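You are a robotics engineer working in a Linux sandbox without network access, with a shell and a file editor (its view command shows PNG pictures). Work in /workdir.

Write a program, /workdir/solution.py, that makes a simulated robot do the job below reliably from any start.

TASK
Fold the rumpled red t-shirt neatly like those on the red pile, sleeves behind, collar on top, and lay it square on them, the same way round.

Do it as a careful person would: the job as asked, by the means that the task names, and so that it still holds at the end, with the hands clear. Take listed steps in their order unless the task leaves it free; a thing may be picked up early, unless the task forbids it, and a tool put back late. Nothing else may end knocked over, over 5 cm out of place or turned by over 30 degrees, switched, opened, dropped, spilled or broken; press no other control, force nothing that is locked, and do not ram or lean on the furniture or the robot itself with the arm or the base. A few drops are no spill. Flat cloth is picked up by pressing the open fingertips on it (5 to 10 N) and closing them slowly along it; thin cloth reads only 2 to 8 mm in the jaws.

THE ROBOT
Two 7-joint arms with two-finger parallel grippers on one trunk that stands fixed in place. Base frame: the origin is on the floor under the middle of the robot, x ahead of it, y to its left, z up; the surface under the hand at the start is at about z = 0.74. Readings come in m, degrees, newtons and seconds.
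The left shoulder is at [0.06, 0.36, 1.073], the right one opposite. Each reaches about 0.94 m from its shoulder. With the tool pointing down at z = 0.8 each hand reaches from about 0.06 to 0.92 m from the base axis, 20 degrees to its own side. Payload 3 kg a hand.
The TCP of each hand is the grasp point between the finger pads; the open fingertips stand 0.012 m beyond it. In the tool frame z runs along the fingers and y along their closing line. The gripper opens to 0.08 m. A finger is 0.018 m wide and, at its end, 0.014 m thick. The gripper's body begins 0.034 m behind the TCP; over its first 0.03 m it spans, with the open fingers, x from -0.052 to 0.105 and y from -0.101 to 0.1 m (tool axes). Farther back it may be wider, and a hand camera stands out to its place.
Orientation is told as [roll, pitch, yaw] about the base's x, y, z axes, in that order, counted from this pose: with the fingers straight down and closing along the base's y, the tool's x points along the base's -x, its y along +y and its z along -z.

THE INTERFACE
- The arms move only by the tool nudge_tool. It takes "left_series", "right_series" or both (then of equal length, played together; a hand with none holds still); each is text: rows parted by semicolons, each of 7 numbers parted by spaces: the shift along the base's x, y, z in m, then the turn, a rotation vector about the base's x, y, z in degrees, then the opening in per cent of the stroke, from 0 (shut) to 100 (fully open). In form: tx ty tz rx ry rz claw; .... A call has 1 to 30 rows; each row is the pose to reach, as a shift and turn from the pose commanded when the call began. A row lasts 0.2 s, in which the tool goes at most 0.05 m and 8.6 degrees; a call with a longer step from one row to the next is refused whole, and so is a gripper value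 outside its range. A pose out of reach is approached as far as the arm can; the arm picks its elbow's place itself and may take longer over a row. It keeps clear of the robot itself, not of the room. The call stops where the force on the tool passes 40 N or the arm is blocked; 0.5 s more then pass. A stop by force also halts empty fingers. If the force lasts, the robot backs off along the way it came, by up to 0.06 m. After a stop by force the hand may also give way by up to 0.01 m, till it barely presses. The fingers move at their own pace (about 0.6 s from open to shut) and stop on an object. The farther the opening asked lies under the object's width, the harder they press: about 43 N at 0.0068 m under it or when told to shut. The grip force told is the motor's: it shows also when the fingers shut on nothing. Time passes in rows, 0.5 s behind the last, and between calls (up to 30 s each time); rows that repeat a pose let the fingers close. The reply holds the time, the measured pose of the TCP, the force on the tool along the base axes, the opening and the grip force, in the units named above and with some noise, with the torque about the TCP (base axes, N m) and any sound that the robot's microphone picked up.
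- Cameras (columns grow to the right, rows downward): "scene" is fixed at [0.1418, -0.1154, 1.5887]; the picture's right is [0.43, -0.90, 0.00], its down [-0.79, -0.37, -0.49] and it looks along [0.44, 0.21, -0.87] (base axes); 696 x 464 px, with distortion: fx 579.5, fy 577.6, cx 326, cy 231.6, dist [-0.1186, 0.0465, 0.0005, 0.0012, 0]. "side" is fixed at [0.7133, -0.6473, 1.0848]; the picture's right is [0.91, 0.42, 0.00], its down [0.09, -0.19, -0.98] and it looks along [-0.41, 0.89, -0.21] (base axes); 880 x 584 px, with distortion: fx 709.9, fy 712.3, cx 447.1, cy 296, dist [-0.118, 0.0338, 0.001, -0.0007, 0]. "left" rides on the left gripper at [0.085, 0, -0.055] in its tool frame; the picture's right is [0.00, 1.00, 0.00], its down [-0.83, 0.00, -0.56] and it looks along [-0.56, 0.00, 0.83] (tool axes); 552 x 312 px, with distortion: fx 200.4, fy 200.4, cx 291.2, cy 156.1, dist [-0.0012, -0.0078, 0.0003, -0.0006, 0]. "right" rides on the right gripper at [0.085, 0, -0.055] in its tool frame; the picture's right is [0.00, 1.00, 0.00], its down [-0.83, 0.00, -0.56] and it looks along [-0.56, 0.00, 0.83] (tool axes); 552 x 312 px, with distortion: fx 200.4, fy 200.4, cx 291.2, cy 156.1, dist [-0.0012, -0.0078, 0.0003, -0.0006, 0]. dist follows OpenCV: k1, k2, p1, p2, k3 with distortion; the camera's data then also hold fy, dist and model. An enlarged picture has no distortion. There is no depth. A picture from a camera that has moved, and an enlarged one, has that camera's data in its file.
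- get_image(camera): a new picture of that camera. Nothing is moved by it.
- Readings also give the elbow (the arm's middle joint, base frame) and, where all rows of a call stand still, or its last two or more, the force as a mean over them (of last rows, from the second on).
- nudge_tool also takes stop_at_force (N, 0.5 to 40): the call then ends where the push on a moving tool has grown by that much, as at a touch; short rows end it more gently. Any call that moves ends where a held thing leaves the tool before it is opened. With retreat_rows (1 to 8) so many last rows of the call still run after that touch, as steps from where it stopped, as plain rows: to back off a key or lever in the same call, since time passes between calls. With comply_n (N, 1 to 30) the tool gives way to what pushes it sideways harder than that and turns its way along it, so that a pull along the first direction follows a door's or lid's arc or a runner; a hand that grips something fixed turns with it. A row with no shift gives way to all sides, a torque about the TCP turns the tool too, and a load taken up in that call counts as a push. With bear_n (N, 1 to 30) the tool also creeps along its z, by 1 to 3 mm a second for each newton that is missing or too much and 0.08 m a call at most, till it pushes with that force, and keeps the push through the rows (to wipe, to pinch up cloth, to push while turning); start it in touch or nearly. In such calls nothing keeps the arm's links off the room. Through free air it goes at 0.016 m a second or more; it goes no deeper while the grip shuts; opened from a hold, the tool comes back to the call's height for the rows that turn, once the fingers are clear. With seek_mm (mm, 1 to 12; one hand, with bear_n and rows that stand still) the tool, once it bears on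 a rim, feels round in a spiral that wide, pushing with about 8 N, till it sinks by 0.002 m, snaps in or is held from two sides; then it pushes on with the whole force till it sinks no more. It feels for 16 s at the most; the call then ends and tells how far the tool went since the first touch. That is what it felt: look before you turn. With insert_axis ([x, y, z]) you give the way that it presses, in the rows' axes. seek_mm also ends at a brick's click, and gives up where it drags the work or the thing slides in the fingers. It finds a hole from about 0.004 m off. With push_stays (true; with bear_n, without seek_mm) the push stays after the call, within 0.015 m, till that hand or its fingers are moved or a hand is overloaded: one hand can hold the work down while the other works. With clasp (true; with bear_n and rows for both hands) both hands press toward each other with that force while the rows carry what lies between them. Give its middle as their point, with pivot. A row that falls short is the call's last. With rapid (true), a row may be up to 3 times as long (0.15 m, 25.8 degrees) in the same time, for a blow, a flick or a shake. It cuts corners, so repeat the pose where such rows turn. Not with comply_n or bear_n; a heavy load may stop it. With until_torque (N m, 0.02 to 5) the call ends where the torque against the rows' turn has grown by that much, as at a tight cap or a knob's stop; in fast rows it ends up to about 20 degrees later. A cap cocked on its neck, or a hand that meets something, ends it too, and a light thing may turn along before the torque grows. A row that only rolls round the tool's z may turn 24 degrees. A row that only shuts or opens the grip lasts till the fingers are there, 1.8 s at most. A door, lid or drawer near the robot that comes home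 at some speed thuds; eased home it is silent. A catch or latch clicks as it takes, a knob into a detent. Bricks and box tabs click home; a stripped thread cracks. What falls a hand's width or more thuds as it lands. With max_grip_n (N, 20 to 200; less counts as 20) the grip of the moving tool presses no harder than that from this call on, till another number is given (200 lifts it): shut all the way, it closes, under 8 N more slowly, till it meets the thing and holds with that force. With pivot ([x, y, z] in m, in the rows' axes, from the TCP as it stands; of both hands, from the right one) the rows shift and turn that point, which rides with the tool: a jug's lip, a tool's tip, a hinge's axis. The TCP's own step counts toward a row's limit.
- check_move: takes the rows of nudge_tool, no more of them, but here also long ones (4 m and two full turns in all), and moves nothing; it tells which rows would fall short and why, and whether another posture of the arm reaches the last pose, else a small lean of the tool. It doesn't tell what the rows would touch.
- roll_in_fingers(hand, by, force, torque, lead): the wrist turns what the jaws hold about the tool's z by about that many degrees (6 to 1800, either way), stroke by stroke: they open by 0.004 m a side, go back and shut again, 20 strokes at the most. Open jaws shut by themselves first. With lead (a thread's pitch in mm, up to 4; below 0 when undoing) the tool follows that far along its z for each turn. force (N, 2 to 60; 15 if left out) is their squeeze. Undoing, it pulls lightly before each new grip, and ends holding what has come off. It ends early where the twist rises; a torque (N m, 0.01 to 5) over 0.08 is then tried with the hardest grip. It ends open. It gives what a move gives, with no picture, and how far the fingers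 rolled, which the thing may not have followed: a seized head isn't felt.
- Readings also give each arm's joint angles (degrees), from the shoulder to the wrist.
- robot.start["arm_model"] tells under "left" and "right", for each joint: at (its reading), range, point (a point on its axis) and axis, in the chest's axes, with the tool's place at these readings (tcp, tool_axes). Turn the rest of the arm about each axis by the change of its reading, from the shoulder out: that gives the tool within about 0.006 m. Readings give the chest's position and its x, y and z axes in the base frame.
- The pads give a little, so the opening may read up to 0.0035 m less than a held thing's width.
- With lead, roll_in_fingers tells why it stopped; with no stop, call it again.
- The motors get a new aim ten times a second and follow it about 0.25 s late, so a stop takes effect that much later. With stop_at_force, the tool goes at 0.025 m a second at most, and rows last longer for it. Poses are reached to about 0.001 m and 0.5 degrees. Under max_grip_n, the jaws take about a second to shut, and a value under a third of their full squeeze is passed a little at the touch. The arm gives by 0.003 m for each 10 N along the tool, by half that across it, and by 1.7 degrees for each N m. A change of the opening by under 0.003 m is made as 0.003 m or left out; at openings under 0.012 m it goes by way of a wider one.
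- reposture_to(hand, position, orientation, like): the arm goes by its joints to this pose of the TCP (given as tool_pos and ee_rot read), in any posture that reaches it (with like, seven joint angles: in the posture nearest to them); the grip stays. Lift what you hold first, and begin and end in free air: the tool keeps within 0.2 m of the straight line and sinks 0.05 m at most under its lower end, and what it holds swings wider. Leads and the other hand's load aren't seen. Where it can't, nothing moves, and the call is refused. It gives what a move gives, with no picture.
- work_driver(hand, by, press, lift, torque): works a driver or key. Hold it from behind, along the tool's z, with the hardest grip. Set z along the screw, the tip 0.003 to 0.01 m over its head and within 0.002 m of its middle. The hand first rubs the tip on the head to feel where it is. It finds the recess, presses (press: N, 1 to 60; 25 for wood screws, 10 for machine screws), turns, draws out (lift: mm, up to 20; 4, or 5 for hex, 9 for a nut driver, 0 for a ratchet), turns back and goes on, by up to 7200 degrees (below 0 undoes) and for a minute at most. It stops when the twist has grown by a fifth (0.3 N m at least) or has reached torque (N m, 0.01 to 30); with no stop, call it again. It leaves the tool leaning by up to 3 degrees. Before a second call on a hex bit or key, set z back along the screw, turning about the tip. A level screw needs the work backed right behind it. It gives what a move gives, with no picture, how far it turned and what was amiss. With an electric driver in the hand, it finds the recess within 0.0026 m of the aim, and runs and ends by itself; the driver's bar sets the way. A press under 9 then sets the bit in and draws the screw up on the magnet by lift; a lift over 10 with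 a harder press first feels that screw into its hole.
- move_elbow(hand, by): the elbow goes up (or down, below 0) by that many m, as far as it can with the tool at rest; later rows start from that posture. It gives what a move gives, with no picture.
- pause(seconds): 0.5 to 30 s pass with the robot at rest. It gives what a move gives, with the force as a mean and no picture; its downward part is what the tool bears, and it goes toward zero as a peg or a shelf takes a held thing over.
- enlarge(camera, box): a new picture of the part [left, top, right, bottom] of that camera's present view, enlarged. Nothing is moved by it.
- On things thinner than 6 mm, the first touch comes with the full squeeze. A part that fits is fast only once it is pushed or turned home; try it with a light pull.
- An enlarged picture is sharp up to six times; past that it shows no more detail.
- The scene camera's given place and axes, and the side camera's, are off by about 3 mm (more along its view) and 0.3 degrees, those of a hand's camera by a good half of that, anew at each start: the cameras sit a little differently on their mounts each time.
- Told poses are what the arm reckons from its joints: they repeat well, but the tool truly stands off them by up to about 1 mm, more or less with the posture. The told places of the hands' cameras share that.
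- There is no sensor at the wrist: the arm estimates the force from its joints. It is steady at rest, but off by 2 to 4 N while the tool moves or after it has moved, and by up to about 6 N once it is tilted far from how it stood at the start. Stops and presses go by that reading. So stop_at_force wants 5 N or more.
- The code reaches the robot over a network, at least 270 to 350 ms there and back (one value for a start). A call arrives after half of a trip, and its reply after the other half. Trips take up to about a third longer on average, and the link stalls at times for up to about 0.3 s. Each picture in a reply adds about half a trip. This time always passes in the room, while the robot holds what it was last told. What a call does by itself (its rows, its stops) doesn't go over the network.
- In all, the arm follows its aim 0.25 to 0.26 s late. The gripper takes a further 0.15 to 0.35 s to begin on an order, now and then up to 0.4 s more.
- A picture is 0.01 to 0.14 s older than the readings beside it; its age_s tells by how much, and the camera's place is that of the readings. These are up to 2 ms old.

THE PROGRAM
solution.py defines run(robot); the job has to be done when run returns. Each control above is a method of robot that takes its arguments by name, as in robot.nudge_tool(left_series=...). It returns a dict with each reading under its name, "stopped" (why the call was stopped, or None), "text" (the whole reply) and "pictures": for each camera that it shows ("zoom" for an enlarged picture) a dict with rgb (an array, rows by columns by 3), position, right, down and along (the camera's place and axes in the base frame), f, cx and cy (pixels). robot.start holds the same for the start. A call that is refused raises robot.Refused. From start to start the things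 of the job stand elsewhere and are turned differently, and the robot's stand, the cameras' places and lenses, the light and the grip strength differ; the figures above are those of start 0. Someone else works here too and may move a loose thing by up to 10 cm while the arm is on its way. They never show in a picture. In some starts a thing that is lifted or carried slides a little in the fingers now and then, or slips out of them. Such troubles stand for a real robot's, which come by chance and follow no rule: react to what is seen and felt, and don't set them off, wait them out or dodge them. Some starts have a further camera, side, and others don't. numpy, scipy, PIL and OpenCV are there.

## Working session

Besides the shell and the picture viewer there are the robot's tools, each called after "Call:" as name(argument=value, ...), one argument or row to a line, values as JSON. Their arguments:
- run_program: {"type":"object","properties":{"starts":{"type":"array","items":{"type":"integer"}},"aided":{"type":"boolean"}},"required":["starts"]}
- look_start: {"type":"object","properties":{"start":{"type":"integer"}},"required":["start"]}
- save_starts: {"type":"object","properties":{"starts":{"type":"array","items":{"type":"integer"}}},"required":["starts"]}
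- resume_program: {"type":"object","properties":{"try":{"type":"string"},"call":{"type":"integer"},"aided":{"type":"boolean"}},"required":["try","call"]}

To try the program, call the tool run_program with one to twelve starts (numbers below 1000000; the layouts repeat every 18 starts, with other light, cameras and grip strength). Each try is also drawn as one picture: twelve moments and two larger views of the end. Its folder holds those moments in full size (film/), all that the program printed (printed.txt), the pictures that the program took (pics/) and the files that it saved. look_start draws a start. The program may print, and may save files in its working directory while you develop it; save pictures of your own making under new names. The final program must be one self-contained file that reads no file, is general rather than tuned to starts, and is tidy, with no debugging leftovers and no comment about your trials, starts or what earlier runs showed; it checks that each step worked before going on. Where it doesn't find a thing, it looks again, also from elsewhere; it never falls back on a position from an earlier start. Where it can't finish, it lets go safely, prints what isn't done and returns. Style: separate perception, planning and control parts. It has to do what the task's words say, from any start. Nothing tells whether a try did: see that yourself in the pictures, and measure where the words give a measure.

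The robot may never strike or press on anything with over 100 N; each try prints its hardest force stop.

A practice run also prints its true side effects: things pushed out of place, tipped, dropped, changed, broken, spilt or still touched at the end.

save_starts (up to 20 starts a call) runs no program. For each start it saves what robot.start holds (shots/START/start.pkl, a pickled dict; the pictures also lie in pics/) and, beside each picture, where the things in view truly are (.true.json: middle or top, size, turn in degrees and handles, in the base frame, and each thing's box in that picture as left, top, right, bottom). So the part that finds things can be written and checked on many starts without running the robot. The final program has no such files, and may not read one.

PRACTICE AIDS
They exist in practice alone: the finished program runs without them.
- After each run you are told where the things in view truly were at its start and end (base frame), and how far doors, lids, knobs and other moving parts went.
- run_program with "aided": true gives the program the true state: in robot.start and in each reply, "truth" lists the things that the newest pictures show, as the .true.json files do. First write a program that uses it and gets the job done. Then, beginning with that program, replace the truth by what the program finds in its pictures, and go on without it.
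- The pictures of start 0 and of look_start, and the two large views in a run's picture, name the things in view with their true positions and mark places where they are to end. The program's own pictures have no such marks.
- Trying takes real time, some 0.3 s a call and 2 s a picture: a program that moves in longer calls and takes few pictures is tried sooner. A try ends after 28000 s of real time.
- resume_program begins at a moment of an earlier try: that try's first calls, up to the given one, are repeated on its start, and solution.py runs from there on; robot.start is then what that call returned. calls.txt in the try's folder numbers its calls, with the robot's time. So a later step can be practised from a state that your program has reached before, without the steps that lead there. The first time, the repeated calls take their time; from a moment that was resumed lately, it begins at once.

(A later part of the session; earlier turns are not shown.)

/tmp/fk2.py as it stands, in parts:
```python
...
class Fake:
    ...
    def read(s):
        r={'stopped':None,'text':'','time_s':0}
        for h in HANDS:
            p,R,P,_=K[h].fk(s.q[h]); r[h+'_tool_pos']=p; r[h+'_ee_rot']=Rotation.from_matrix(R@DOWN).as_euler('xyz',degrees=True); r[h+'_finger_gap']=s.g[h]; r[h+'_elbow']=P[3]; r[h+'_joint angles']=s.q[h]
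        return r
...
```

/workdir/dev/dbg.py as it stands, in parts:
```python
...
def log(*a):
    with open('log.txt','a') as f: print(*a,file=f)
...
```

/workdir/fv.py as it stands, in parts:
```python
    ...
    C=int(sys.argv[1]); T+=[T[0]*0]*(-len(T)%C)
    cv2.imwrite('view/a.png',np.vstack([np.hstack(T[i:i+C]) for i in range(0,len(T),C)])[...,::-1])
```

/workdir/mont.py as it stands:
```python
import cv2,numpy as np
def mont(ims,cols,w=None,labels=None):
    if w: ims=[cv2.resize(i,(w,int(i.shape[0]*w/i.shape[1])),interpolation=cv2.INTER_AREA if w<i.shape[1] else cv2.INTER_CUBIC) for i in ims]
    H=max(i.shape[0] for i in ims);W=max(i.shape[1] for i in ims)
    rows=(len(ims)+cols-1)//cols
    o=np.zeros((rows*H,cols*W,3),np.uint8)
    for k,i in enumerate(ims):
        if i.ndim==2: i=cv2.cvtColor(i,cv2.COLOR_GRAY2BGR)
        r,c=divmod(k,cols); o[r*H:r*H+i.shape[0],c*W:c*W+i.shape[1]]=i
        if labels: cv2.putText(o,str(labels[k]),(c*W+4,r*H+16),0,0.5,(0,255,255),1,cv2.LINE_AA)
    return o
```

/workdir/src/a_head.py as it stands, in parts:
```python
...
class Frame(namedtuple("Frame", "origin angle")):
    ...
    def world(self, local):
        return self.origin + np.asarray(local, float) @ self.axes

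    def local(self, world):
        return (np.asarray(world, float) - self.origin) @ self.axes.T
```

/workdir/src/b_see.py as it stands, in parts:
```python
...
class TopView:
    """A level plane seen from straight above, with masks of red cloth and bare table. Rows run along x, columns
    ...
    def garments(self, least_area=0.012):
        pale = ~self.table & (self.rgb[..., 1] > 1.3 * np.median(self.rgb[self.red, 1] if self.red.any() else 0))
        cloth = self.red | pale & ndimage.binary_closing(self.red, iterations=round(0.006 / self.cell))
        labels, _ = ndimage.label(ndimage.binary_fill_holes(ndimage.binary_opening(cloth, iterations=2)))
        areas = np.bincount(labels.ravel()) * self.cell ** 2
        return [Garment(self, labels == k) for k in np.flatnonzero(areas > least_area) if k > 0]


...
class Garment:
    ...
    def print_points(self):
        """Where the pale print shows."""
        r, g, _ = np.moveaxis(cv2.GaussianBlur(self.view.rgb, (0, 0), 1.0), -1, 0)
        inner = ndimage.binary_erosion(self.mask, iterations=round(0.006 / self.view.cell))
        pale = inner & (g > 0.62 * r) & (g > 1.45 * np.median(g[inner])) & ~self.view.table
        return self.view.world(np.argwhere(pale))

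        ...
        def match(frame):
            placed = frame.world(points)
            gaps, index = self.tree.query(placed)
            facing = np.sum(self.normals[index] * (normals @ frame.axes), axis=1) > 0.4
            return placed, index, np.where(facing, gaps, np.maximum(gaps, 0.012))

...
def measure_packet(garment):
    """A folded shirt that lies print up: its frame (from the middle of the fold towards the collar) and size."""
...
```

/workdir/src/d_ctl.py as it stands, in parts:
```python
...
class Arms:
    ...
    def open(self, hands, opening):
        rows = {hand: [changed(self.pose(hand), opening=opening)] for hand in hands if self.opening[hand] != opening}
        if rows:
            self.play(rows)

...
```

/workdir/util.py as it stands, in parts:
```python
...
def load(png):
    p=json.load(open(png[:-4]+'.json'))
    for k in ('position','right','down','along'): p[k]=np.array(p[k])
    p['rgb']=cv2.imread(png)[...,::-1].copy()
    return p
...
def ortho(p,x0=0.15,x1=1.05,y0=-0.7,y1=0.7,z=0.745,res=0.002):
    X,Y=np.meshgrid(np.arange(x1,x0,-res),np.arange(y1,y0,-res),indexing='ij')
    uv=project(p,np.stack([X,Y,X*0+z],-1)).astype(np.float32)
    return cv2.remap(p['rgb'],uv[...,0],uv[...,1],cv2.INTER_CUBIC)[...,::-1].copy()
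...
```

```bash
cd /workdir && for s in 218 231 224; do grep -A24 'plan_half_fold' runs/033_start$s/log.txt | tail -25 | grep -A2 'pinch/take\|carry_out\]' | tail -9 | cut -c1-200; echo; done; grep -A30 '> detail 11' runs/033_start232/log.txt | grep -v 'hardest press of base, trunk or arm so far: 39 N., .stops so far: 6.\]$' | tail -14| cut -c1-420; cat fake.py
```

```text
[pinch/take] t=211.4 real=711 
    l 0.471 0.064 0.755 | -133 -3 -11 | F -2 1 6 | gap 1.8 | el 0.27 0.26 1.30 | q 20 31 14 135 16 13 -116
    r 0.366 -0.044 0.757 | 48 14 8 | F 1 -1 6 | gap 1.8 | el 0.16 -0.15 1.30 | q 77 34 -38 146 -58 -19 57
[carry_out] t=216.4 real=750 
    l 0.670 -0.122 0.764 | -132 -3 -11 | F 1 0 -0 | gap 1.8 | el 0.33 0.19 1.13 | q 30 65 10 63 2 49 -99
    r 0.570 -0.239 0.764 | 47 14 8 | F -0 -1 1 | gap 1.8 | el 0.29 -0.33 1.30 | q 2 31 11 138 9 -4 -45
[release/carry_out] t=219.1 real=778 
    l 0.686 -0.137 0.853 | -132 -3 -10 | F -0 1 -1 | gap 35.7 | el 0.33 0.19 1.15 | q 31 62 10 55 1 60 -98
    r 0.587 -0.254 0.853 | 47 14 8 | F 0 0 -1 | gap 35.8 | el 0.23 -0.35 1.35 | q -2 18 13 140 8 9 -45

[pinch/take] t=173.6 real=600 
    l 0.447 0.091 0.756 | -134 -3 -11 | F 0 2 6 | gap 2.1 | el 0.25 0.26 1.32 | q 22 27 13 140 29 11 -128
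    r 0.342 -0.026 0.758 | 46 14 8 | F -3 -1 5 | gap 3.5 | el 0.15 -0.15 1.31 | q 78 31 -34 149 -45 -15 50
[carry_out] t=178.3 real=637 
    l 0.669 -0.128 0.765 | -134 -4 -10 | F -0 -1 3 | gap 2.1 | el 0.32 0.17 1.12 | q 34 66 4 60 9 51 -103
    r 0.556 -0.239 0.765 | 46 14 7 | F -1 1 3 | gap 3.5 | el 0.29 -0.33 1.31 | q 5 30 12 140 21 -6 -53
[release/carry_out] t=181.0 real=664 
    l 0.686 -0.143 0.853 | -134 4 -3 | F 1 -1 -1 | gap 36.2 | el 0.30 0.16 1.15 | q 40 62 -2 55 2 58 -96
    r 0.572 -0.255 0.853 | 46 14 7 | F -0 0 -0 | gap 35.5 | el 0.22 -0.33 1.36 | q 6 16 7 142 18 8 -50

[pinch/take] t=250.3 real=910 
    l 0.449 0.079 0.756 | -136 -4 -10 | F 0 -1 8 | gap 5.8 | el 0.25 0.25 1.31 | q 25 28 11 139 27 12 -127
    r 0.351 -0.013 0.756 | 44 14 7 | F -3 -1 7 | gap 4.0 | el 0.16 -0.15 1.30 | q 75 32 -32 145 -55 -12 61
[carry_out] t=254.6 real=941 
    l 0.654 -0.138 0.765 | -136 -4 -11 | F 2 -2 4 | gap 2.3 | el 0.32 0.17 1.13 | q 35 65 4 63 9 49 -105
    r 0.556 -0.235 0.766 | 44 14 7 | F -2 1 2 | gap 4.0 | el 0.29 -0.33 1.31 | q 5 30 9 141 7 -6 -39
[release/carry_out] t=257.3 real=958 
    l 0.670 -0.153 0.853 | -136 -4 -11 | F 2 0 2 | gap 36.4 | el 0.32 0.17 1.15 | q 35 62 5 55 8 60 -102
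    r 0.572 -0.251 0.854 | 44 14 7 | F -2 0 -1 | gap 35.8 | el 0.22 -0.34 1.35 | q -1 16 12 143 7 7 -40

    r 0.321 -0.025 0.852 | 43 14 7 | F -0 0 -2 | gap 33.8 | el 0.12 -0.27 1.38 | q 79 6 -32 157 -41 4 44
> swapped 0.00000
[pinch/take] t=329.1 real=1112 
    l 0.431 0.076 0.762 | -137 -4 -10 | F 1 -0 0 | gap 33.8 | el 0.24 0.26 1.32 | q 25 26 12 141 28 12 -128
    r 0.321 -0.025 0.762 | 44 14 7 | F -1 -0 -1 | gap 33.8 | el 0.13 -0.15 1.32 | q 83 29 -34 153 -35 -14 46
[pinch/take] t=331.5 real=1126 
    l 0.432 0.075 0.757 | -136 -4 -11 | F 1 -1 6 | gap 2.2 | el 0.25 0.25 1.32 | q 25 27 13 141 28 11 -128
    r 0.323 -0.024 0.756 | 43 14 7 | F -2 -1 5 | gap 3.5 | el 0.13 -0.15 1.31 | q 83 30 -33 152 -34 -15 46
[carry_out] t=338.3 real=1166 
    l 0.642 -0.149 0.764 | -136 -4 -10 | F 2 0 3 | gap 2.2 | el 0.36 0.24 1.09 | q 11 77 49 62 -46 57 -82
    r 0.534 -0.255 0.765 | 44 14 7 | F -2 -0 2 | gap 3.4 | el 0.28 -0.32 1.31 | q 4 29 16 140 52 -7 -79
[release/carry_out] t=339.8 real=1178 
    l 0.654 -0.163 0.764 | -137 -4 -10 | F 1 -1 1 | gap 36.2 | el 0.35 0.21 1.07 | q 16 81 49 51 -44 60 -85
    r 0.549 -0.270 0.764 | 44 14 7 | F -0 -0 -1 | gap 36.4 | el 0.28 -0.33 1.31 | q 4 30 14 139 51 -5 -80
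import sys,json,glob,inspect,importlib
exec(open('/workdir/kin.py').read())
for f in ('d_ctl','e_job'): exec(open(f'/workdir/src/{f}.py').read())
class Fake:
    class Refused(Exception): pass
    def __init__(s,n):
        st=pickle.load(open(f'shots/{n}/start.pkl','rb')); s.q={h:np.array(st[h+'_joint angles'],float) for h in HANDS}; s.g={h:0.08 for h in HANDS}; s.start=s.read(); s.reset()
    def reset(s): s.gap=(9,'');s.ey=0;s.err=0;s.lim=(99,'');s.low=9;s.ty=0
    def read(s):
        r={'stopped':None,'text':'','time_s':0}
        for h in HANDS:
            p,R,P,_=K[h].fk(s.q[h]); r[h+'_tool_pos']=p; r[h+'_ee_rot']=Rotation.from_matrix(R@DOWN).as_euler('xyz',degrees=True); r[h+'_finger_gap']=s.g[h]; r[h+'_elbow']=P[3]; r[h+'_joint angles']=s.q[h]
        return r
    def note(s):
        s.gap=min(s.gap,gap(s.q['left'],s.q['right'])); p,R,P,_=K['left'].fk(s.q['left']); s.ey=max(s.ey,P[3][1])
        s.ty=max(s.ty,max((p+R@[x,y,-0.05])[1] for x in (-.052,.105) for y in (-.1,.1)))
        for h in HANDS:
            m=np.minimum(s.q[h]-K[h].rng[:,0],K[h].rng[:,1]-s.q[h]); s.lim=min(s.lim,(m.min(),h[0]+str(m.argmin()+1)))
            p,R,_,_=K[h].fk(s.q[h]); s.low=min(s.low,min((p+R@[x,y,-0.034])[2] for x in (-.052,.105) for y in (-.1,.1))-TABLE_Z)
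    def ik(s,h,q,p_t,R_t,like=None,n=3):
        for _ in range(n):
            p,R,J=K[h].jac(q); e=np.r_[p_t-p,Rotation.from_matrix(R_t@R.T).as_rotvec()]
            Ji=J.T@np.linalg.inv(J@J.T+3e-4*np.eye(6)); d=Ji@e
            if like is not None: d+=0.3*(np.eye(7)-np.linalg.pinv(J)@J)@np.radians(like-q)
            q=q+np.clip(np.degrees(d),-20,20)
        s.err=max(s.err,np.linalg.norm(K[h].fk(q)[0]-p_t)); return q
    def nudge_tool(s,left_series=None,right_series=None,**o):
        rows={h:np.array([[float(x) for x in r.split()] for r in t.split(';')]) for h,t in (('left',left_series),('right',right_series)) if t}
        base={h:K[h].fk(s.q[h])[:2] for h in rows}
        for h,r in rows.items():
            a=np.vstack([np.zeros(7),r]); assert len(r)<=30
            assert np.linalg.norm(np.diff(a[:,:3],axis=0),axis=1).max()<=0.05
            rr=Rotation.from_rotvec(a[:,3:6],degrees=True); assert np.degrees((rr[1:]*rr[:-1].inv()).magnitude()).max()<=8.6
        for k in range(len(next(iter(rows.values())))):
            for h,r in rows.items():
                s.q[h]=s.ik(h,s.q[h],base[h][0]+r[k,:3],Rotation.from_rotvec(r[k,3:6],degrees=True).as_matrix()@base[h][1]); s.g[h]=max(0.0025,r[k,6]*0.0008)
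            s.note()
        return s.read()
    def reposture_to(s,hand,position,orientation,like):
        q0=s.q[hand]; q1=s.ik(hand,np.array(like),np.array(position),Rotation.from_euler('xyz',orientation,degrees=True).as_matrix()@DOWN,np.array(like),30)
        for q in np.linspace(q0,q1,8): s.q[hand]=q; s.note()
        return s.read()
    def report(s,tag):
        flag=(s.gap[0]<0.185 and 'F' in s.gap[1]) or s.gap[0]<0.125 or s.ey>0.405 or s.err>0.003 or s.lim[0]<5 or s.low<0.012
        if flag or VERB: print('  %s%-7s gap %.3f %s ey %.2f ty %.2f err %.3f lim %.0f %s low %.3f'%('!' if flag else ' ',tag,*s.gap,s.ey,s.ty,s.err,*s.lim,s.low))
        s.reset()
def load_view(f):
    z=np.load(f); v=TopView.__new__(TopView); v.low=z['low']; v.cell=0.001; v.rgb=z['rgb'].astype(np.float32); v.red=z['red']; v.table=z['table']; return v
def garment(f): return max(load_view(f).garments(),key=lambda g:g.area)
def moved(g,a,b):
    import copy; g=copy.copy(g); g.outline=b.world(a.local(g.outline)); g.centre=b.world(a.local(g.centre)); g.normals=(g.normals@a.axes.T)@b.axes; g.tree=cKDTree(g.outline); return g
X0={**{k:0.255 for k in (3,4,6,8,11,12,15)},**{k:0.305 for k in (0,1,2,5,13,14,16)},**{k:0.355 for k in (9,10,17)},7:0.455}
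def layout(n):
    o={}
    for f in glob.glob(f'shots/{n}/pics/*.true.json'):
        for t in json.load(open(f))['things']:
            if not(t['name'].startswith('folded') and t['centre'][2]<0.76): o[t['name']]=t
    c=np.array(o['red t-shirt']['own_corners'])[:,:2]; t=o['folded red t-shirt']; pf=Frame(np.array(t['centre'][:2]),t['yaw']+90); pf=Frame(pf.world((-0.097,0)),pf.angle)
    pile=Packet(pf,0.192,0.172,0)
    return Frame(c[0],heading(c[1]-c[0])),pile,Site(X0[n]+0.007,X0[n]+0.7,max(-0.405,o['red clamp bar']['centre'][1]+0.03),pf.world([(0,-.085),(0.19,-.085)])[:,1].min())
def poly(F,pts):
    v=TopView.__new__(TopView); v.low=np.array([0.1,-0.6]); v.cell=0.001; m=np.zeros((1000,1200),np.uint8)
    cv2.fillPoly(m,[np.round((F.world(pts)-v.low)[:,::-1]*1000).astype(np.int32)],1); return Garment(v,m>0)
VERB='-v' in sys.argv
for a in sys.argv[1:]:
    if '=' in a: (globals() if a[0].isupper() else P)[a.split('=')[0]]=float(a.split('=')[1])
_bf=best_frame; LAST=[None]
def best_frame(*a): LAST[0]=_bf(*a); return LAST[0]
if __name__=='__main__':
    G1,G4,G5=garment('runs/017_start3/v01.npz'),garment('runs/017_start3/v04.npz'),garment('runs/020_start4/v06.npz'); F3=layout(3)[0]; cuff,hem=find_cuff_and_hem(G1)
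    for n in [int(a) for a in sys.argv[1:] if a.isdigit()] or range(18):
        F,pile,site=layout(n); r=Fake(n); job=Job(r); job.site=site; job.pile=pile; job.look_at_pile=lambda *a:(job.aim('left',pile.frame.world((0.1,0))-(0,0.05),0.45),pile)[1]
        tr=lambda c:Corner(F.world(F3.local(c.point)),c.along+F.angle-F3.angle,c.inward+F.angle-F3.angle)
        job.aim('right',job.shirt_at,0.53); job.look_at_pile(); job.aim('right',job.shirt_at,0.53)
        m=plan_side_hang(tr(cuff),tr(hem),site); A=LAST[0]; r.report('look')
        job.hang_and_lay(m); r.report('pass1'); job.aim('right',job.shirt_at,0.53); r.report('look')
        old=Frame(np.array([0.32,0.08]),0); g=moved(G4,old,A)
        m=plan_shoulder_hang(find_top(g),site); B=LAST[0]; print(n,np.round(site,2),'lay1',A.origin.round(3),A.angle,'lay2',B.origin.round(3),B.angle); job.hang_and_lay(m); r.report('pass2'); job.aim('right',job.shirt_at,0.53); r.report('look')
        g=poly(B,[(-0.383,-0.145),(-0.158,-0.145),(-0.18,-0.168),*TOP_EDGE,(-0.18,0.168),(-0.158,0.145),(-0.383,0.145)])
        for hg in (SHOULDER_HANGER,SLEEVE_HANGER):
            job.hang_and_lay(plan_shoulder_hang(Top(B,hg,{k:g.edge_near(B.world(hg*(1,k))) for k in (1,-1)}),site)); r.report('rehang'); job.aim('right',job.shirt_at,0.53); r.report('look')
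        for side in (1,-1):
            if side<0: g=poly(B,[(-0.383,-0.145),(-0.158,-0.145),(-0.18,-0.168),*TOP_EDGE[:8],(-0.02,0.08),(-0.383,0.08)])
            m=plan_side_fold(g,Body(B,() if side==1 else (1,),1,1),0.169,site); print('   room %.3f'%room(m.paths['left'][-1][:3],m.paths['right'][-1])[0],len(m.paths['left'])) if side<0 else 0; job.carry_out(m,0.03,0.005); r.report('side%d'%side); job.aim('right',job.shirt_at,0.53); r.report('look')
        g=poly(B,[(-0.383,-0.088),(-0.022,-0.088),(0,-0.049),(-0.01,0),(0,0.049),(-0.022,0.088),(-0.383,0.088)])
        m=plan_half_fold(g,B,site); job.carry_out(m,0.03,0.005); r.report('half'); job.aim('right',job.shirt_at,0.53); r.report('look')
        draw=distance(m.paths['left'][0][:2],m.pinches['left'][:2])
        pk=Packet(Frame(B.world((-0.19+draw,0)),B.angle-180),0.19,0.177,0); job.transfer(pk); r.report('transfer')
        if VERB: print(np.round(plan_transfer(pk,pile,site).paths['left'],2)[::4,:6])
```

```bash
cd /workdir && python3 - <<'E'
import glob,re
n=0
for d in sorted(glob.glob('runs/02[4-9]_*')+glob.glob('runs/03*')):
    try: L=open(d+'/log.txt').read().split('\n')
    except: continue
    tag=plan=None; shown=0
    for i,l in enumerate(L):
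        if l.startswith('['): tag=l[:28]
        if l.startswith('> plan_'): plan=l.split()[1]
        m=re.match(r'    l .*el (\S+) (\S+) (\S+) \| q (.*)',l)
        if m:
            n+=1
            if float(m.group(2))>0.405 and shown<2: shown+=1; print(d[5:],plan,tag,l[4:].replace('| F','').split('|')[0],l[l.index('el'):])
print(n)
E
python3 - <<'E'
import pickle
s=pickle.load(open('/workdir/shots/0/start.pkl','rb'))
print([j['range'] for j in s['arm_model']['left']['joints']] if 'joints' in s['arm_model']['left'] else s['arm_model']['left'])
E
```

```text
027_start6 plan_transfer [release/transfer] t=229.8 r l 0.428 0.374 0.896  el 0.08 0.41 1.40 | q 33 -14 -39 161 -18 30 119
029_start11 plan_transfer [release/transfer] t=219.1 r l 0.406 0.462 0.897  el 0.06 0.42 1.40 | q 19 -15 -40 162 -19 31 76
029_start16 plan_transfer [release/transfer] t=213.4 r l 0.356 0.271 0.897  el 0.05 0.41 1.40 | q 38 -20 -24 167 -12 40 115
029_start3 plan_transfer [release/transfer] t=215.8 r l 0.326 0.462 0.897  el 0.00 0.43 1.39 | q 13 -25 -39 167 -21 48 84
029_start5 plan_transfer [release/transfer] t=210.2 r l 0.430 0.455 0.897  el 0.08 0.41 1.39 | q 25 -11 -42 159 -15 31 64
032_start211 plan_side_hang [hang_and_lay] t=473.9 real= l 0.453 0.280 1.155  el -0.00 0.43 1.39 | q 34 -30 -19 134 -10 75 -89
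032_start211 plan_side_hang [hang_and_lay] t=476.7 real= l 0.458 0.296 1.161  el -0.00 0.44 1.38 | q 34 -30 -20 133 -10 76 -91
032_start212 plan_transfer [release/carry_out] t=397.3  l 0.363 0.403 0.897  el 0.03 0.41 1.39 | q 17 -21 -29 167 -16 40 100
033_start219 plan_transfer [release/carry_out] t=370.4  l 0.333 0.466 0.898  el -0.01 0.45 1.38 | q 20 -28 -48 167 -29 47 89
033_start224 plan_transfer [release/carry_out] t=301.2  l 0.371 0.347 0.898  el 0.04 0.42 1.39 | q 28 -22 -30 168 -18 38 116
033_start226 plan_transfer [release/carry_out] t=256.1  l 0.418 0.475 0.896  el 0.07 0.41 1.40 | q 20 -12 -41 160 -17 30 78
033_start228 plan_transfer [release/carry_out] t=232.5  l 0.378 0.506 0.896  el 0.04 0.42 1.39 | q 10 -17 -40 164 -22 31 76
033_start231 plan_transfer [release/carry_out] t=223.0  l 0.335 0.391 0.891  el 0.03 0.43 1.39 | q 25 -22 -36 167 -17 49 86
033_start231 plan_transfer [let_go/run] t=225.0 real=90 l 0.334 0.391 0.893  el 0.03 0.42 1.39 | q 20 -22 -30 167 -14 49 84
033_start232 plan_half_fold [carry_out] t=291.5 real=103 l 0.438 0.069 0.762  el 0.33 0.45 1.23 | q -32 52 55 135 -71 30 -56
033_start232 plan_half_fold [let_go/run] t=292.8 real=10 l 0.437 0.067 0.767  el 0.33 0.45 1.23 | q -32 52 56 135 -70 31 -57
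2577
{'at': [15.05, -7.14, 4.86, 127.19, 0.71, 59.95, 19.54], 'range': [[-164.0, 164.0], [-99.0, 99.0], [-164.0, 164.0], [6.0, 174.0], [-164.0, 164.0], [-33.0, 179.0], [-209.0, 119.0]], 'point': [[0.06, 0.36, 0.0], [0.06, 0.36, 0.0], [0.0221, 0.3702, 0.3135], [0.099, 0.3423, 0.3238], [0.4508, 0.2164, 0.2027], [0.4508, 0.2164, 0.2027], [0.5337, 0.187, 0.0957]], 'axis': [[0.0, 0.0, -1.0], [0.2597, 0.9657, 0.0], [0.12, -0.0323, -0.9922], [0.34, 0.9404, 0.0105], [-0.8156, 0.2893, 0.5011], [0.3342, 0.9425, -0.0002], [0.0004, 0.0, 1.0]], 'slides': [False, False, False, False, False, False, False], 'tcp': [0.5337, 0.187, -0.0043], 'tool_axes': [[-1.0, -0.0004, 0.0004], [-0.0004, 1.0, 0.0], [-0.0004, 0.0, -1.0]]}
```

```bash
cd /workdir && cat > pl.py <<'E'
# pl.py runs: placement on the pile, drawn in the pile's frame -> view/a.png
import sys,glob,re,json
for f in ('a_head','b_see'): exec(open(f'/workdir/src/{f}.py').read())
def load_view(f):
    z=np.load(f); v=TopView.__new__(TopView); v.low=z['low']; v.cell=0.001; v.rgb=z['rgb'].astype(np.float32); v.red=z['red']; v.table=z['table']; return v
def garment(f): return max(load_view(f).garments(),key=lambda g:g.area)
def ring(g):
    p=g.print_points(); c=np.median(p,axis=0)
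    for _ in range(3):
        q=p[np.linalg.norm(p-c,axis=1)<0.06]; c=(q.max(0)+q.min(0))/2
    return c
def draw(g,F,box,t):
    S=1150; a,b=np.meshgrid(np.arange(0.235,-0.03,-1/S),np.arange(0.125,-0.125,-1/S),indexing='ij'); w=F.world(np.stack([a,b],-1))
    rgb=g.view.rgb*(190/np.percentile(g.view.rgb[...,0],90)); c=((w-g.view.low)*1000).astype(np.float32)
    im=np.clip(cv2.remap(rgb,c[...,1],c[...,0],cv2.INTER_CUBIC),0,255).astype(np.uint8)
    for l,c in ((0,-1),(0,1),(box[0],1),(box[0],-1)): cv2.drawMarker(im,(int((0.125-c*box[1]/2)*S),int((0.235-l)*S)),(0,255,255),0,9)
    cv2.putText(im,t,(3,12),0,.42,(255,255,255)); return im
tiles=[]; both='-p' in sys.argv
for pat in sys.argv[1:]:
  for d in sorted(glob.glob('runs/'+pat)):
    L=open(d+'/log.txt').read().split('\n'); k=[i for i,l in enumerate(L) if l.startswith('> plan_transfer')]
    if not k: continue
    n=[int(l.split()[2]) for l in L[:k[0]] if l.startswith('> detail')][-1]; fs=sorted(glob.glob(d+'/v*.npz'))
    if len(fs)<=n: continue
    pk,pile,end=garment(fs[n-2]),garment(fs[n-1]),garment(fs[-1]); A,B=measure_packet(pk),measure_packet(pile)
    loc=B.frame.local(end.outline); r0,r1=A.frame.local(ring(pk)),B.frame.local(ring(end))
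    side=lambda a,s:(s*loc[np.abs(loc[:,0]-a)<0.012,1]).max()-B.width/2
    print('%s hd%4.0f turn%4.0f pk %.0fx%.0f ring0 %3.0f %3.0f ring1 %3.0f %3.0f | L %3.0f %3.0f R %3.0f %3.0f fold %3.0f top %3.0f'%(d[5:],B.frame.angle,B.frame.angle-A.frame.angle,A.length*1e3,A.width*1e3,*(r0*1e3),*(r1*1e3),*(1e3*np.array([side(0.03,1),side(0.15,1),side(0.03,-1),side(0.15,-1),-loc[:,0].min(),loc[:,0].max()-B.length]))),*[l[2:] for l in L if l.startswith(('> P ','> shirt'))][-2:])
    if both: tiles.append(draw(pk,A.frame,(B.length,B.width),d[5:]))
    tiles.append(draw(end,B.frame,(B.length,B.width),d[5:]))
C=6; tiles+=[tiles[0]*0]*(-len(tiles)%C if len(tiles)>C else 0)
cv2.imwrite('view/a.png',np.vstack([np.hstack(tiles[i:i+C]) for i in range(0,len(tiles),C)])[...,::-1])
E
python3 pl.py '029_*' '032_*' >/tmp/o; cat /tmp/o; python3 pl.py '033_*'; grep -n "^TRAILER" src*/c_plan.py; grep -n "lead\|trail" src_029/c_plan.py | head -5
```

```text
029_start0 hd   0 turn  50 pk 186x173 ring0  46   3 ring1  51  -0 | L  -3  -1 R   8  14 fold  -0 top   3 P 0.115 0.02
029_start11 hd -11 turn  37 pk 193x189 ring0  51  10 ring1  35   8 | L   8   4 R  18  17 fold  18 top  -4 P 0.095 0.009
029_start13 hd  27 turn  73 pk 187x186 ring0  49  10 ring1  44  13 | L  14  25 R   4  -6 fold   6 top   1 P 0.115 0.009
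029_start16 hd  10 turn  52 pk 186x180 ring0  47  11 ring1  41  12 | L   7  -2 R   9  22 fold  10 top  -4 P 0.095 0.02
029_start17 hd -21 turn  25 pk 183x175 ring0  47   2 ring1  42  -4 | L  -3  -2 R  13  25 fold  14 top  -2 P 0.075 0.009
029_start2 hd -24 turn  21 pk 185x175 ring0  52   7 ring1  53   8 | L   1   8 R   9   6 fold  -2 top   7 P 0.095 0.009
029_start3 hd  -0 turn  45 pk 183x173 ring0  50   6 ring1  51   3 | L   3  -3 R   7  23 fold   6 top  -4 P 0.075 0.02
029_start4 hd -38 turn  12 pk 181x187 ring0  48   9 ring1  43   7 | L   6   4 R  16  20 fold   4 top  -5 P 0.115 0.009
029_start5 hd -23 turn  25 pk 186x162 ring0  45   4 ring1  39   0 | L  -3  -2 R   7  23 fold  14 top   4 P 0.095 0.02
029_start9 hd  29 turn  72 pk 181x179 ring0  52   6 ring1  57   9 | L   3   7 R   7   5 fold   5 top   6 P 0.115 0.02
032_start199 hd  18 turn  63 pk 183x186 ring0  60  13 ring1  60  19 | L   9  13 R  10  -6 fold   0 top  12
032_start203 hd -23 turn  22 pk 178x187 ring0  55   7 ring1  71   8 | L   4   7 R  17   3 fold  -1 top  19
032_start204 hd  31 turn  86 pk 190x187 ring0  50   2 ring1  47  -3 | L   7   9 R  16   9 fold   6 top   1
032_start212 hd   7 turn  62 pk 183x179 ring0  49   4 ring1  49   7 | L   7   7 R  12  -3 fold   4 top   5
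033_start218 hd -24 turn  21 pk 197x180 ring0  38   3 ring1  43   4 | L  -2  -0 R  10  11 fold   0 top  11
033_start219 hd  -0 turn  45 pk 182x183 ring0  46  -4 ring1  60   0 | L   6  28 R   4  -1 fold  -1 top  16
033_start222 hd  31 turn  79 pk 185x171 ring0  45   1 ring1  55   2 | L   4  12 R   1  -5 fold   5 top  10
033_start223 hd  15 turn  45 pk 177x183 ring0  52  12 ring1  72  21 | L  16  39 R  -9  -7 fold  -1 top  27
033_start224 hd  10 turn  55 pk 180x171 ring0  56  10 ring1  59  24 | L   8  20 R  -4  -6 fold   1 top  16
033_start225 hd  29 turn  79 pk 190x187 ring0  53  13 ring1  55  18 | L  14  30 R  -1 -10 fold   5 top  15
033_start226 hd  -6 turn  39 pk 186x174 ring0  47  11 ring1  54  17 | L   9  22 R  -0  -3 fold   4 top   3
033_start228 hd  -5 turn  40 pk 183x178 ring0  50   6 ring1  57   1 | L  -3  -3 R  11  15 fold  -2 top   8
033_start229 hd  27 turn  68 pk 194x176 ring0  59   9 ring1  56   7 | L  -0  -1 R  11   3 fold   2 top   3
033_start232 hd  -2 turn  46 pk 180x171 ring0  50   5 ring1  59   6 | L  -0  -2 R  -4  -5 fold  -1 top   5
src/c_plan.py:267:TRAILER, LEAD, CREEP = 0.15, 141, 0.004
src_029/c_plan.py:252:TRAILER = 0.17
202:         half_z=0.026, lead=136, slack=0.012, run_up=0.3, thick=0.009, hitch_in=0.014, drag=0.02)
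251:# A packet drawn by a corner follows like a trailer, with its axle this far behind the hand.
265:    course = pile.frame.angle + P['lead']
267:    first, last = pinch[:2] - TRAILER * unit(packet.frame.angle + P['lead']), end - TRAILER * unit(course)
270:        yaw = min(pinch[YAW] + wrap(direction - P['lead'] - packet.frame.angle), bearing("left", point) + 105)
```

View /workdir/view/a.png

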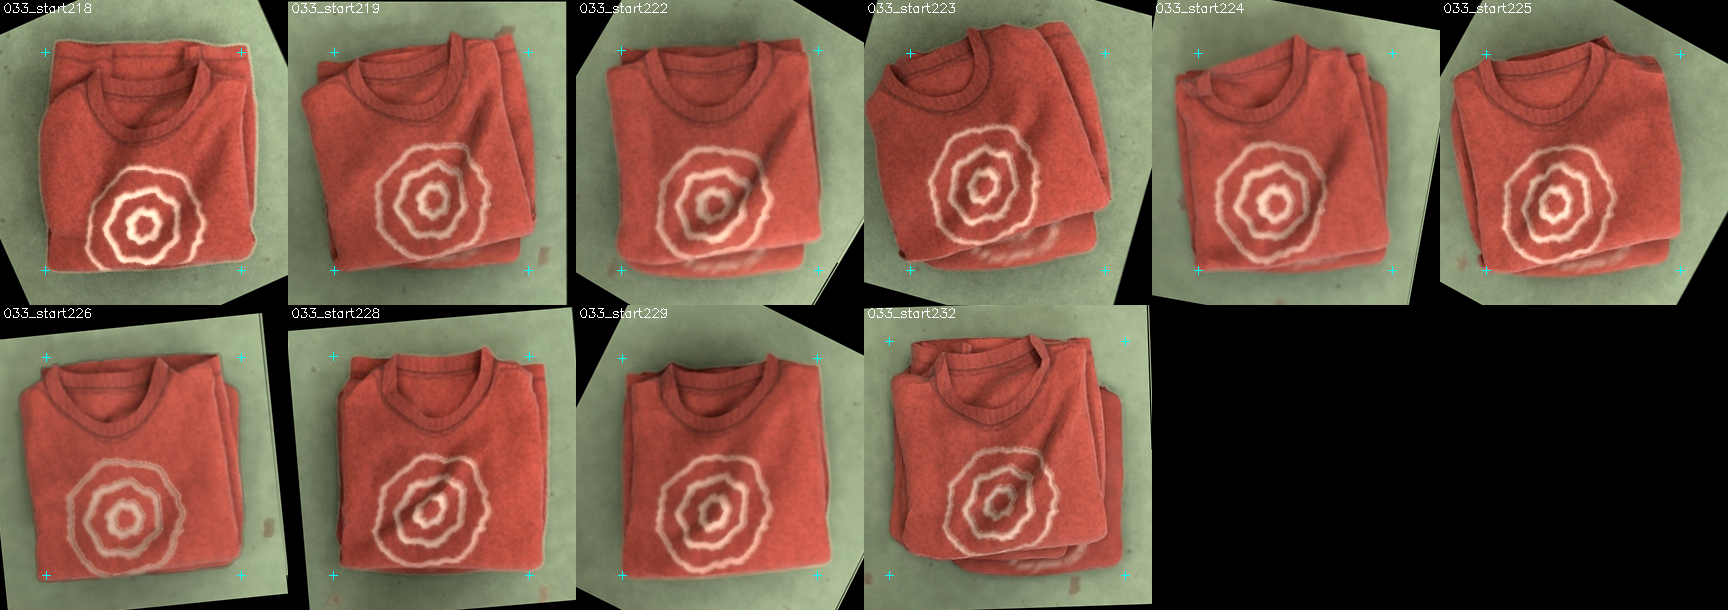

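```bash
cd /workdir && awk '/stopped in row 4/{f=1} f' runs/033_start232/log.txt | grep -v "hardest press of base, trunk or arm so far: 39 N., .stops so far: [0-9].\]$" | head -62 | grep -v '^    r' | cut -c1-150; grep -n 'detail [12] \|measure_packet' runs/033_start232/log.txt | head -4; grep -n "site" runs/033_start232/log.txt | head -2
```

```text
[carry_out] t=291.5 real=1032 stopped in row 4 (left hand): the arm was blocked; the commanded pose is now the measured one
    l 0.438 0.069 0.762 | -135 -3 -11 | F 2 -1 0 | gap 2.0 | el 0.33 0.45 1.23 | q -32 52 55 135 -71 30 -56
    !! ['the left forearm leant on something, up to 39 N', 'stops so far: 1']
[let_go/run] t=292.8 real=1040 stopped in row 1 (left hand): the arm was blocked; the commanded pose is now the measured one
    l 0.437 0.067 0.767 | -135 -4 -11 | F 2 -0 0 | gap 2.0 | el 0.33 0.45 1.23 | q -32 52 56 135 -70 31 -57
    !! ['the left forearm leant on something, up to 22 N', 'stops so far: 2']
[let_go/run] t=294.3 real=1049 
    l 0.437 0.067 0.767 | -135 -4 -11 | F 2 -1 0 | gap 47.9 | el 0.33 0.45 1.23 | q -32 52 56 135 -70 31 -57
    !! ['stops so far: 2']
[let_go/run] t=295.4 real=1056 stopped in row 2 (left hand): the arm was blocked; the commanded pose is now the measured one
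    l 0.433 0.064 0.775 | -136 -4 -11 | F 1 -1 2 | gap 47.9 | el 0.33 0.45 1.24 | q -33 51 57 136 -69 31 -58
    !! ['the left forearm leant on something, up to 46 N', 'stops so far: 3']
[let_go/run] t=296.5 real=1065 
    !! ['the left forearm leant on something, up to 26 N', 'stops so far: 3']
[let_go/run] t=298.2 real=1071 
    !! ['the left forearm leant on something, up to 21 N', 'stops so far: 3']
[let_go/run] t=299.8 real=1074 
    !! ['the left forearm leant on something, up to 35 N', 'hardest press of base, trunk or arm so far: 35 N', 'stops so far: 3']
[go] t=301.1 real=1075 stopped (left hand): the arm was blocked (forearm on something outside); the commanded pose is now the measured one
    l 0.434 0.068 0.772 | -136 -4 -10 | F 1 -1 2 | gap 47.9 | el 0.33 0.45 1.24 | q -32 51 57 136 -69 32 -58
    !! ['the left forearm leant on something, up to 43 N', 'hardest press of base, trunk or arm so far: 39 N', 'stops so far: 4', 'stopped (left hand)
[let_go/run] t=302.3 real=1077 stopped in row 1 (left hand): the arm was blocked; the commanded pose is now the measured one
    l 0.433 0.066 0.776 | -136 -4 -10 | F 1 -0 1 | gap 47.9 | el 0.33 0.45 1.24 | q -33 50 57 136 -68 32 -58
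[let_go/run] t=303.4 real=1078 
    l 0.433 0.066 0.776 | -136 -4 -10 | F 1 -0 1 | gap 47.9 | el 0.33 0.45 1.24 | q -33 50 57 136 -68 32 -58
[let_go/run] t=304.5 real=1079 stopped in row 2 (left hand): the arm was blocked; the commanded pose is now the measured one
    l 0.431 0.065 0.779 | -136 -4 -10 | F 2 1 0 | gap 47.9 | el 0.33 0.45 1.24 | q -33 50 58 136 -68 32 -58
[let_go/run] t=305.6 real=1081 
[let_go/run] t=306.6 real=1082 
[let_go/run] t=308.1 real=1083 
[go] t=311.6 real=1087 
    l 0.420 0.320 1.160 | -90 -0 0 | F 1 -1 0 | gap 47.9 | el -0.06 0.37 1.38 | q 7 -36 -0 139 -0 76 -83
[go] t=314.7 real=1090 
[open/aim] t=316.2 real=1092 
> detail 11 G((0.494 -0.099) a0.062 p0.0)
> find_open_body None
> find_folded_body B[F[(0.359 0.046) 133.5] t[1 -1] True True]
> plan_half_fold M[{l:(0.432 0.077 0.762 -136.494 -3.966 -10.347 42.000), r:(0.321 -0.025 0.762 43.506 14.166 6.864 42.000)} {l:l[(0.432 0.077 0.766 -
[go] t=322.8 real=1104 
[go] t=325.2 real=1106 
    l 0.433 0.077 0.852 | -137 -4 -10 | F 2 0 1 | gap 47.9 | el 0.17 0.28 1.37 | q 28 10 8 145 23 24 -122
[open/take] t=326.9 real=1108 
    l 0.432 0.077 0.852 | -136 -4 -10 | F 2 0 1 | gap 33.8 | el 0.17 0.28 1.37 | q 28 10 8 145 23 24 -122
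> swapped 0.00000
[pinch/take] t=329.1 real=1112 
    l 0.431 0.076 0.762 | -137 -4 -10 | F 1 -0 0 | gap 33.8 | el 0.24 0.26 1.32 | q 25 26 12 141 28 12 -128
[pinch/take] t=331.5 real=1126 
    l 0.432 0.075 0.757 | -136 -4 -11 | F 1 -1 6 | gap 2.2 | el 0.25 0.25 1.32 | q 25 27 13 141 28 11 -128
[carry_out] t=338.3 real=1166 
10:> detail 1 G((0.579 -0.004) a0.043 p0.0)
15:> detail 2 G((0.458 0.213) a0.030 p28.6)
16:> measure_packet P[F[(0.369 0.196) 10.4] 0.1892 0.1698 0.0016]
22:> measure_packet None
7:> find_site S[0.3075 0.9975 -0.4800 0.1300]
```

```bash
cd /workdir && python3 - <<'E'
from util import *
fs=sorted(glob.glob('runs/033_start232/pics/*_scene.png'))
ims=[ortho(load(f),0.25,0.8,-0.25,0.45,0.76,0.0025) for f in fs]
cv2.imwrite('view/a.png',mont(ims[3:],6,labels=[f[-13:-10] for f in fs][3:]))
E
grep -n "" runs/033_start232/calls.txt | sed -n '118,135p' | cut -d: -f2 | tr '\n' ';'
```

```text
118 241.8 s get_image;119 242.4 s get_image;120 243.5 s enlarge;121 247.4 s reposture_to;122 250.0 s reposture_to;123 251.5 s nudge_tool;124 251.8 s get_image;125 253.7 s nudge_tool;126 256.7 s nudge_tool;127 257.7 s nudge_tool;128 259.2 s nudge_tool;129 260.6 s nudge_tool;130 261.7 s nudge_tool;131 263.4 s nudge_tool;132 264.9 s nudge_tool;133 267.4 s reposture_to;134 270.5 s reposture_to;135 272.0 s nudge_tool;
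```

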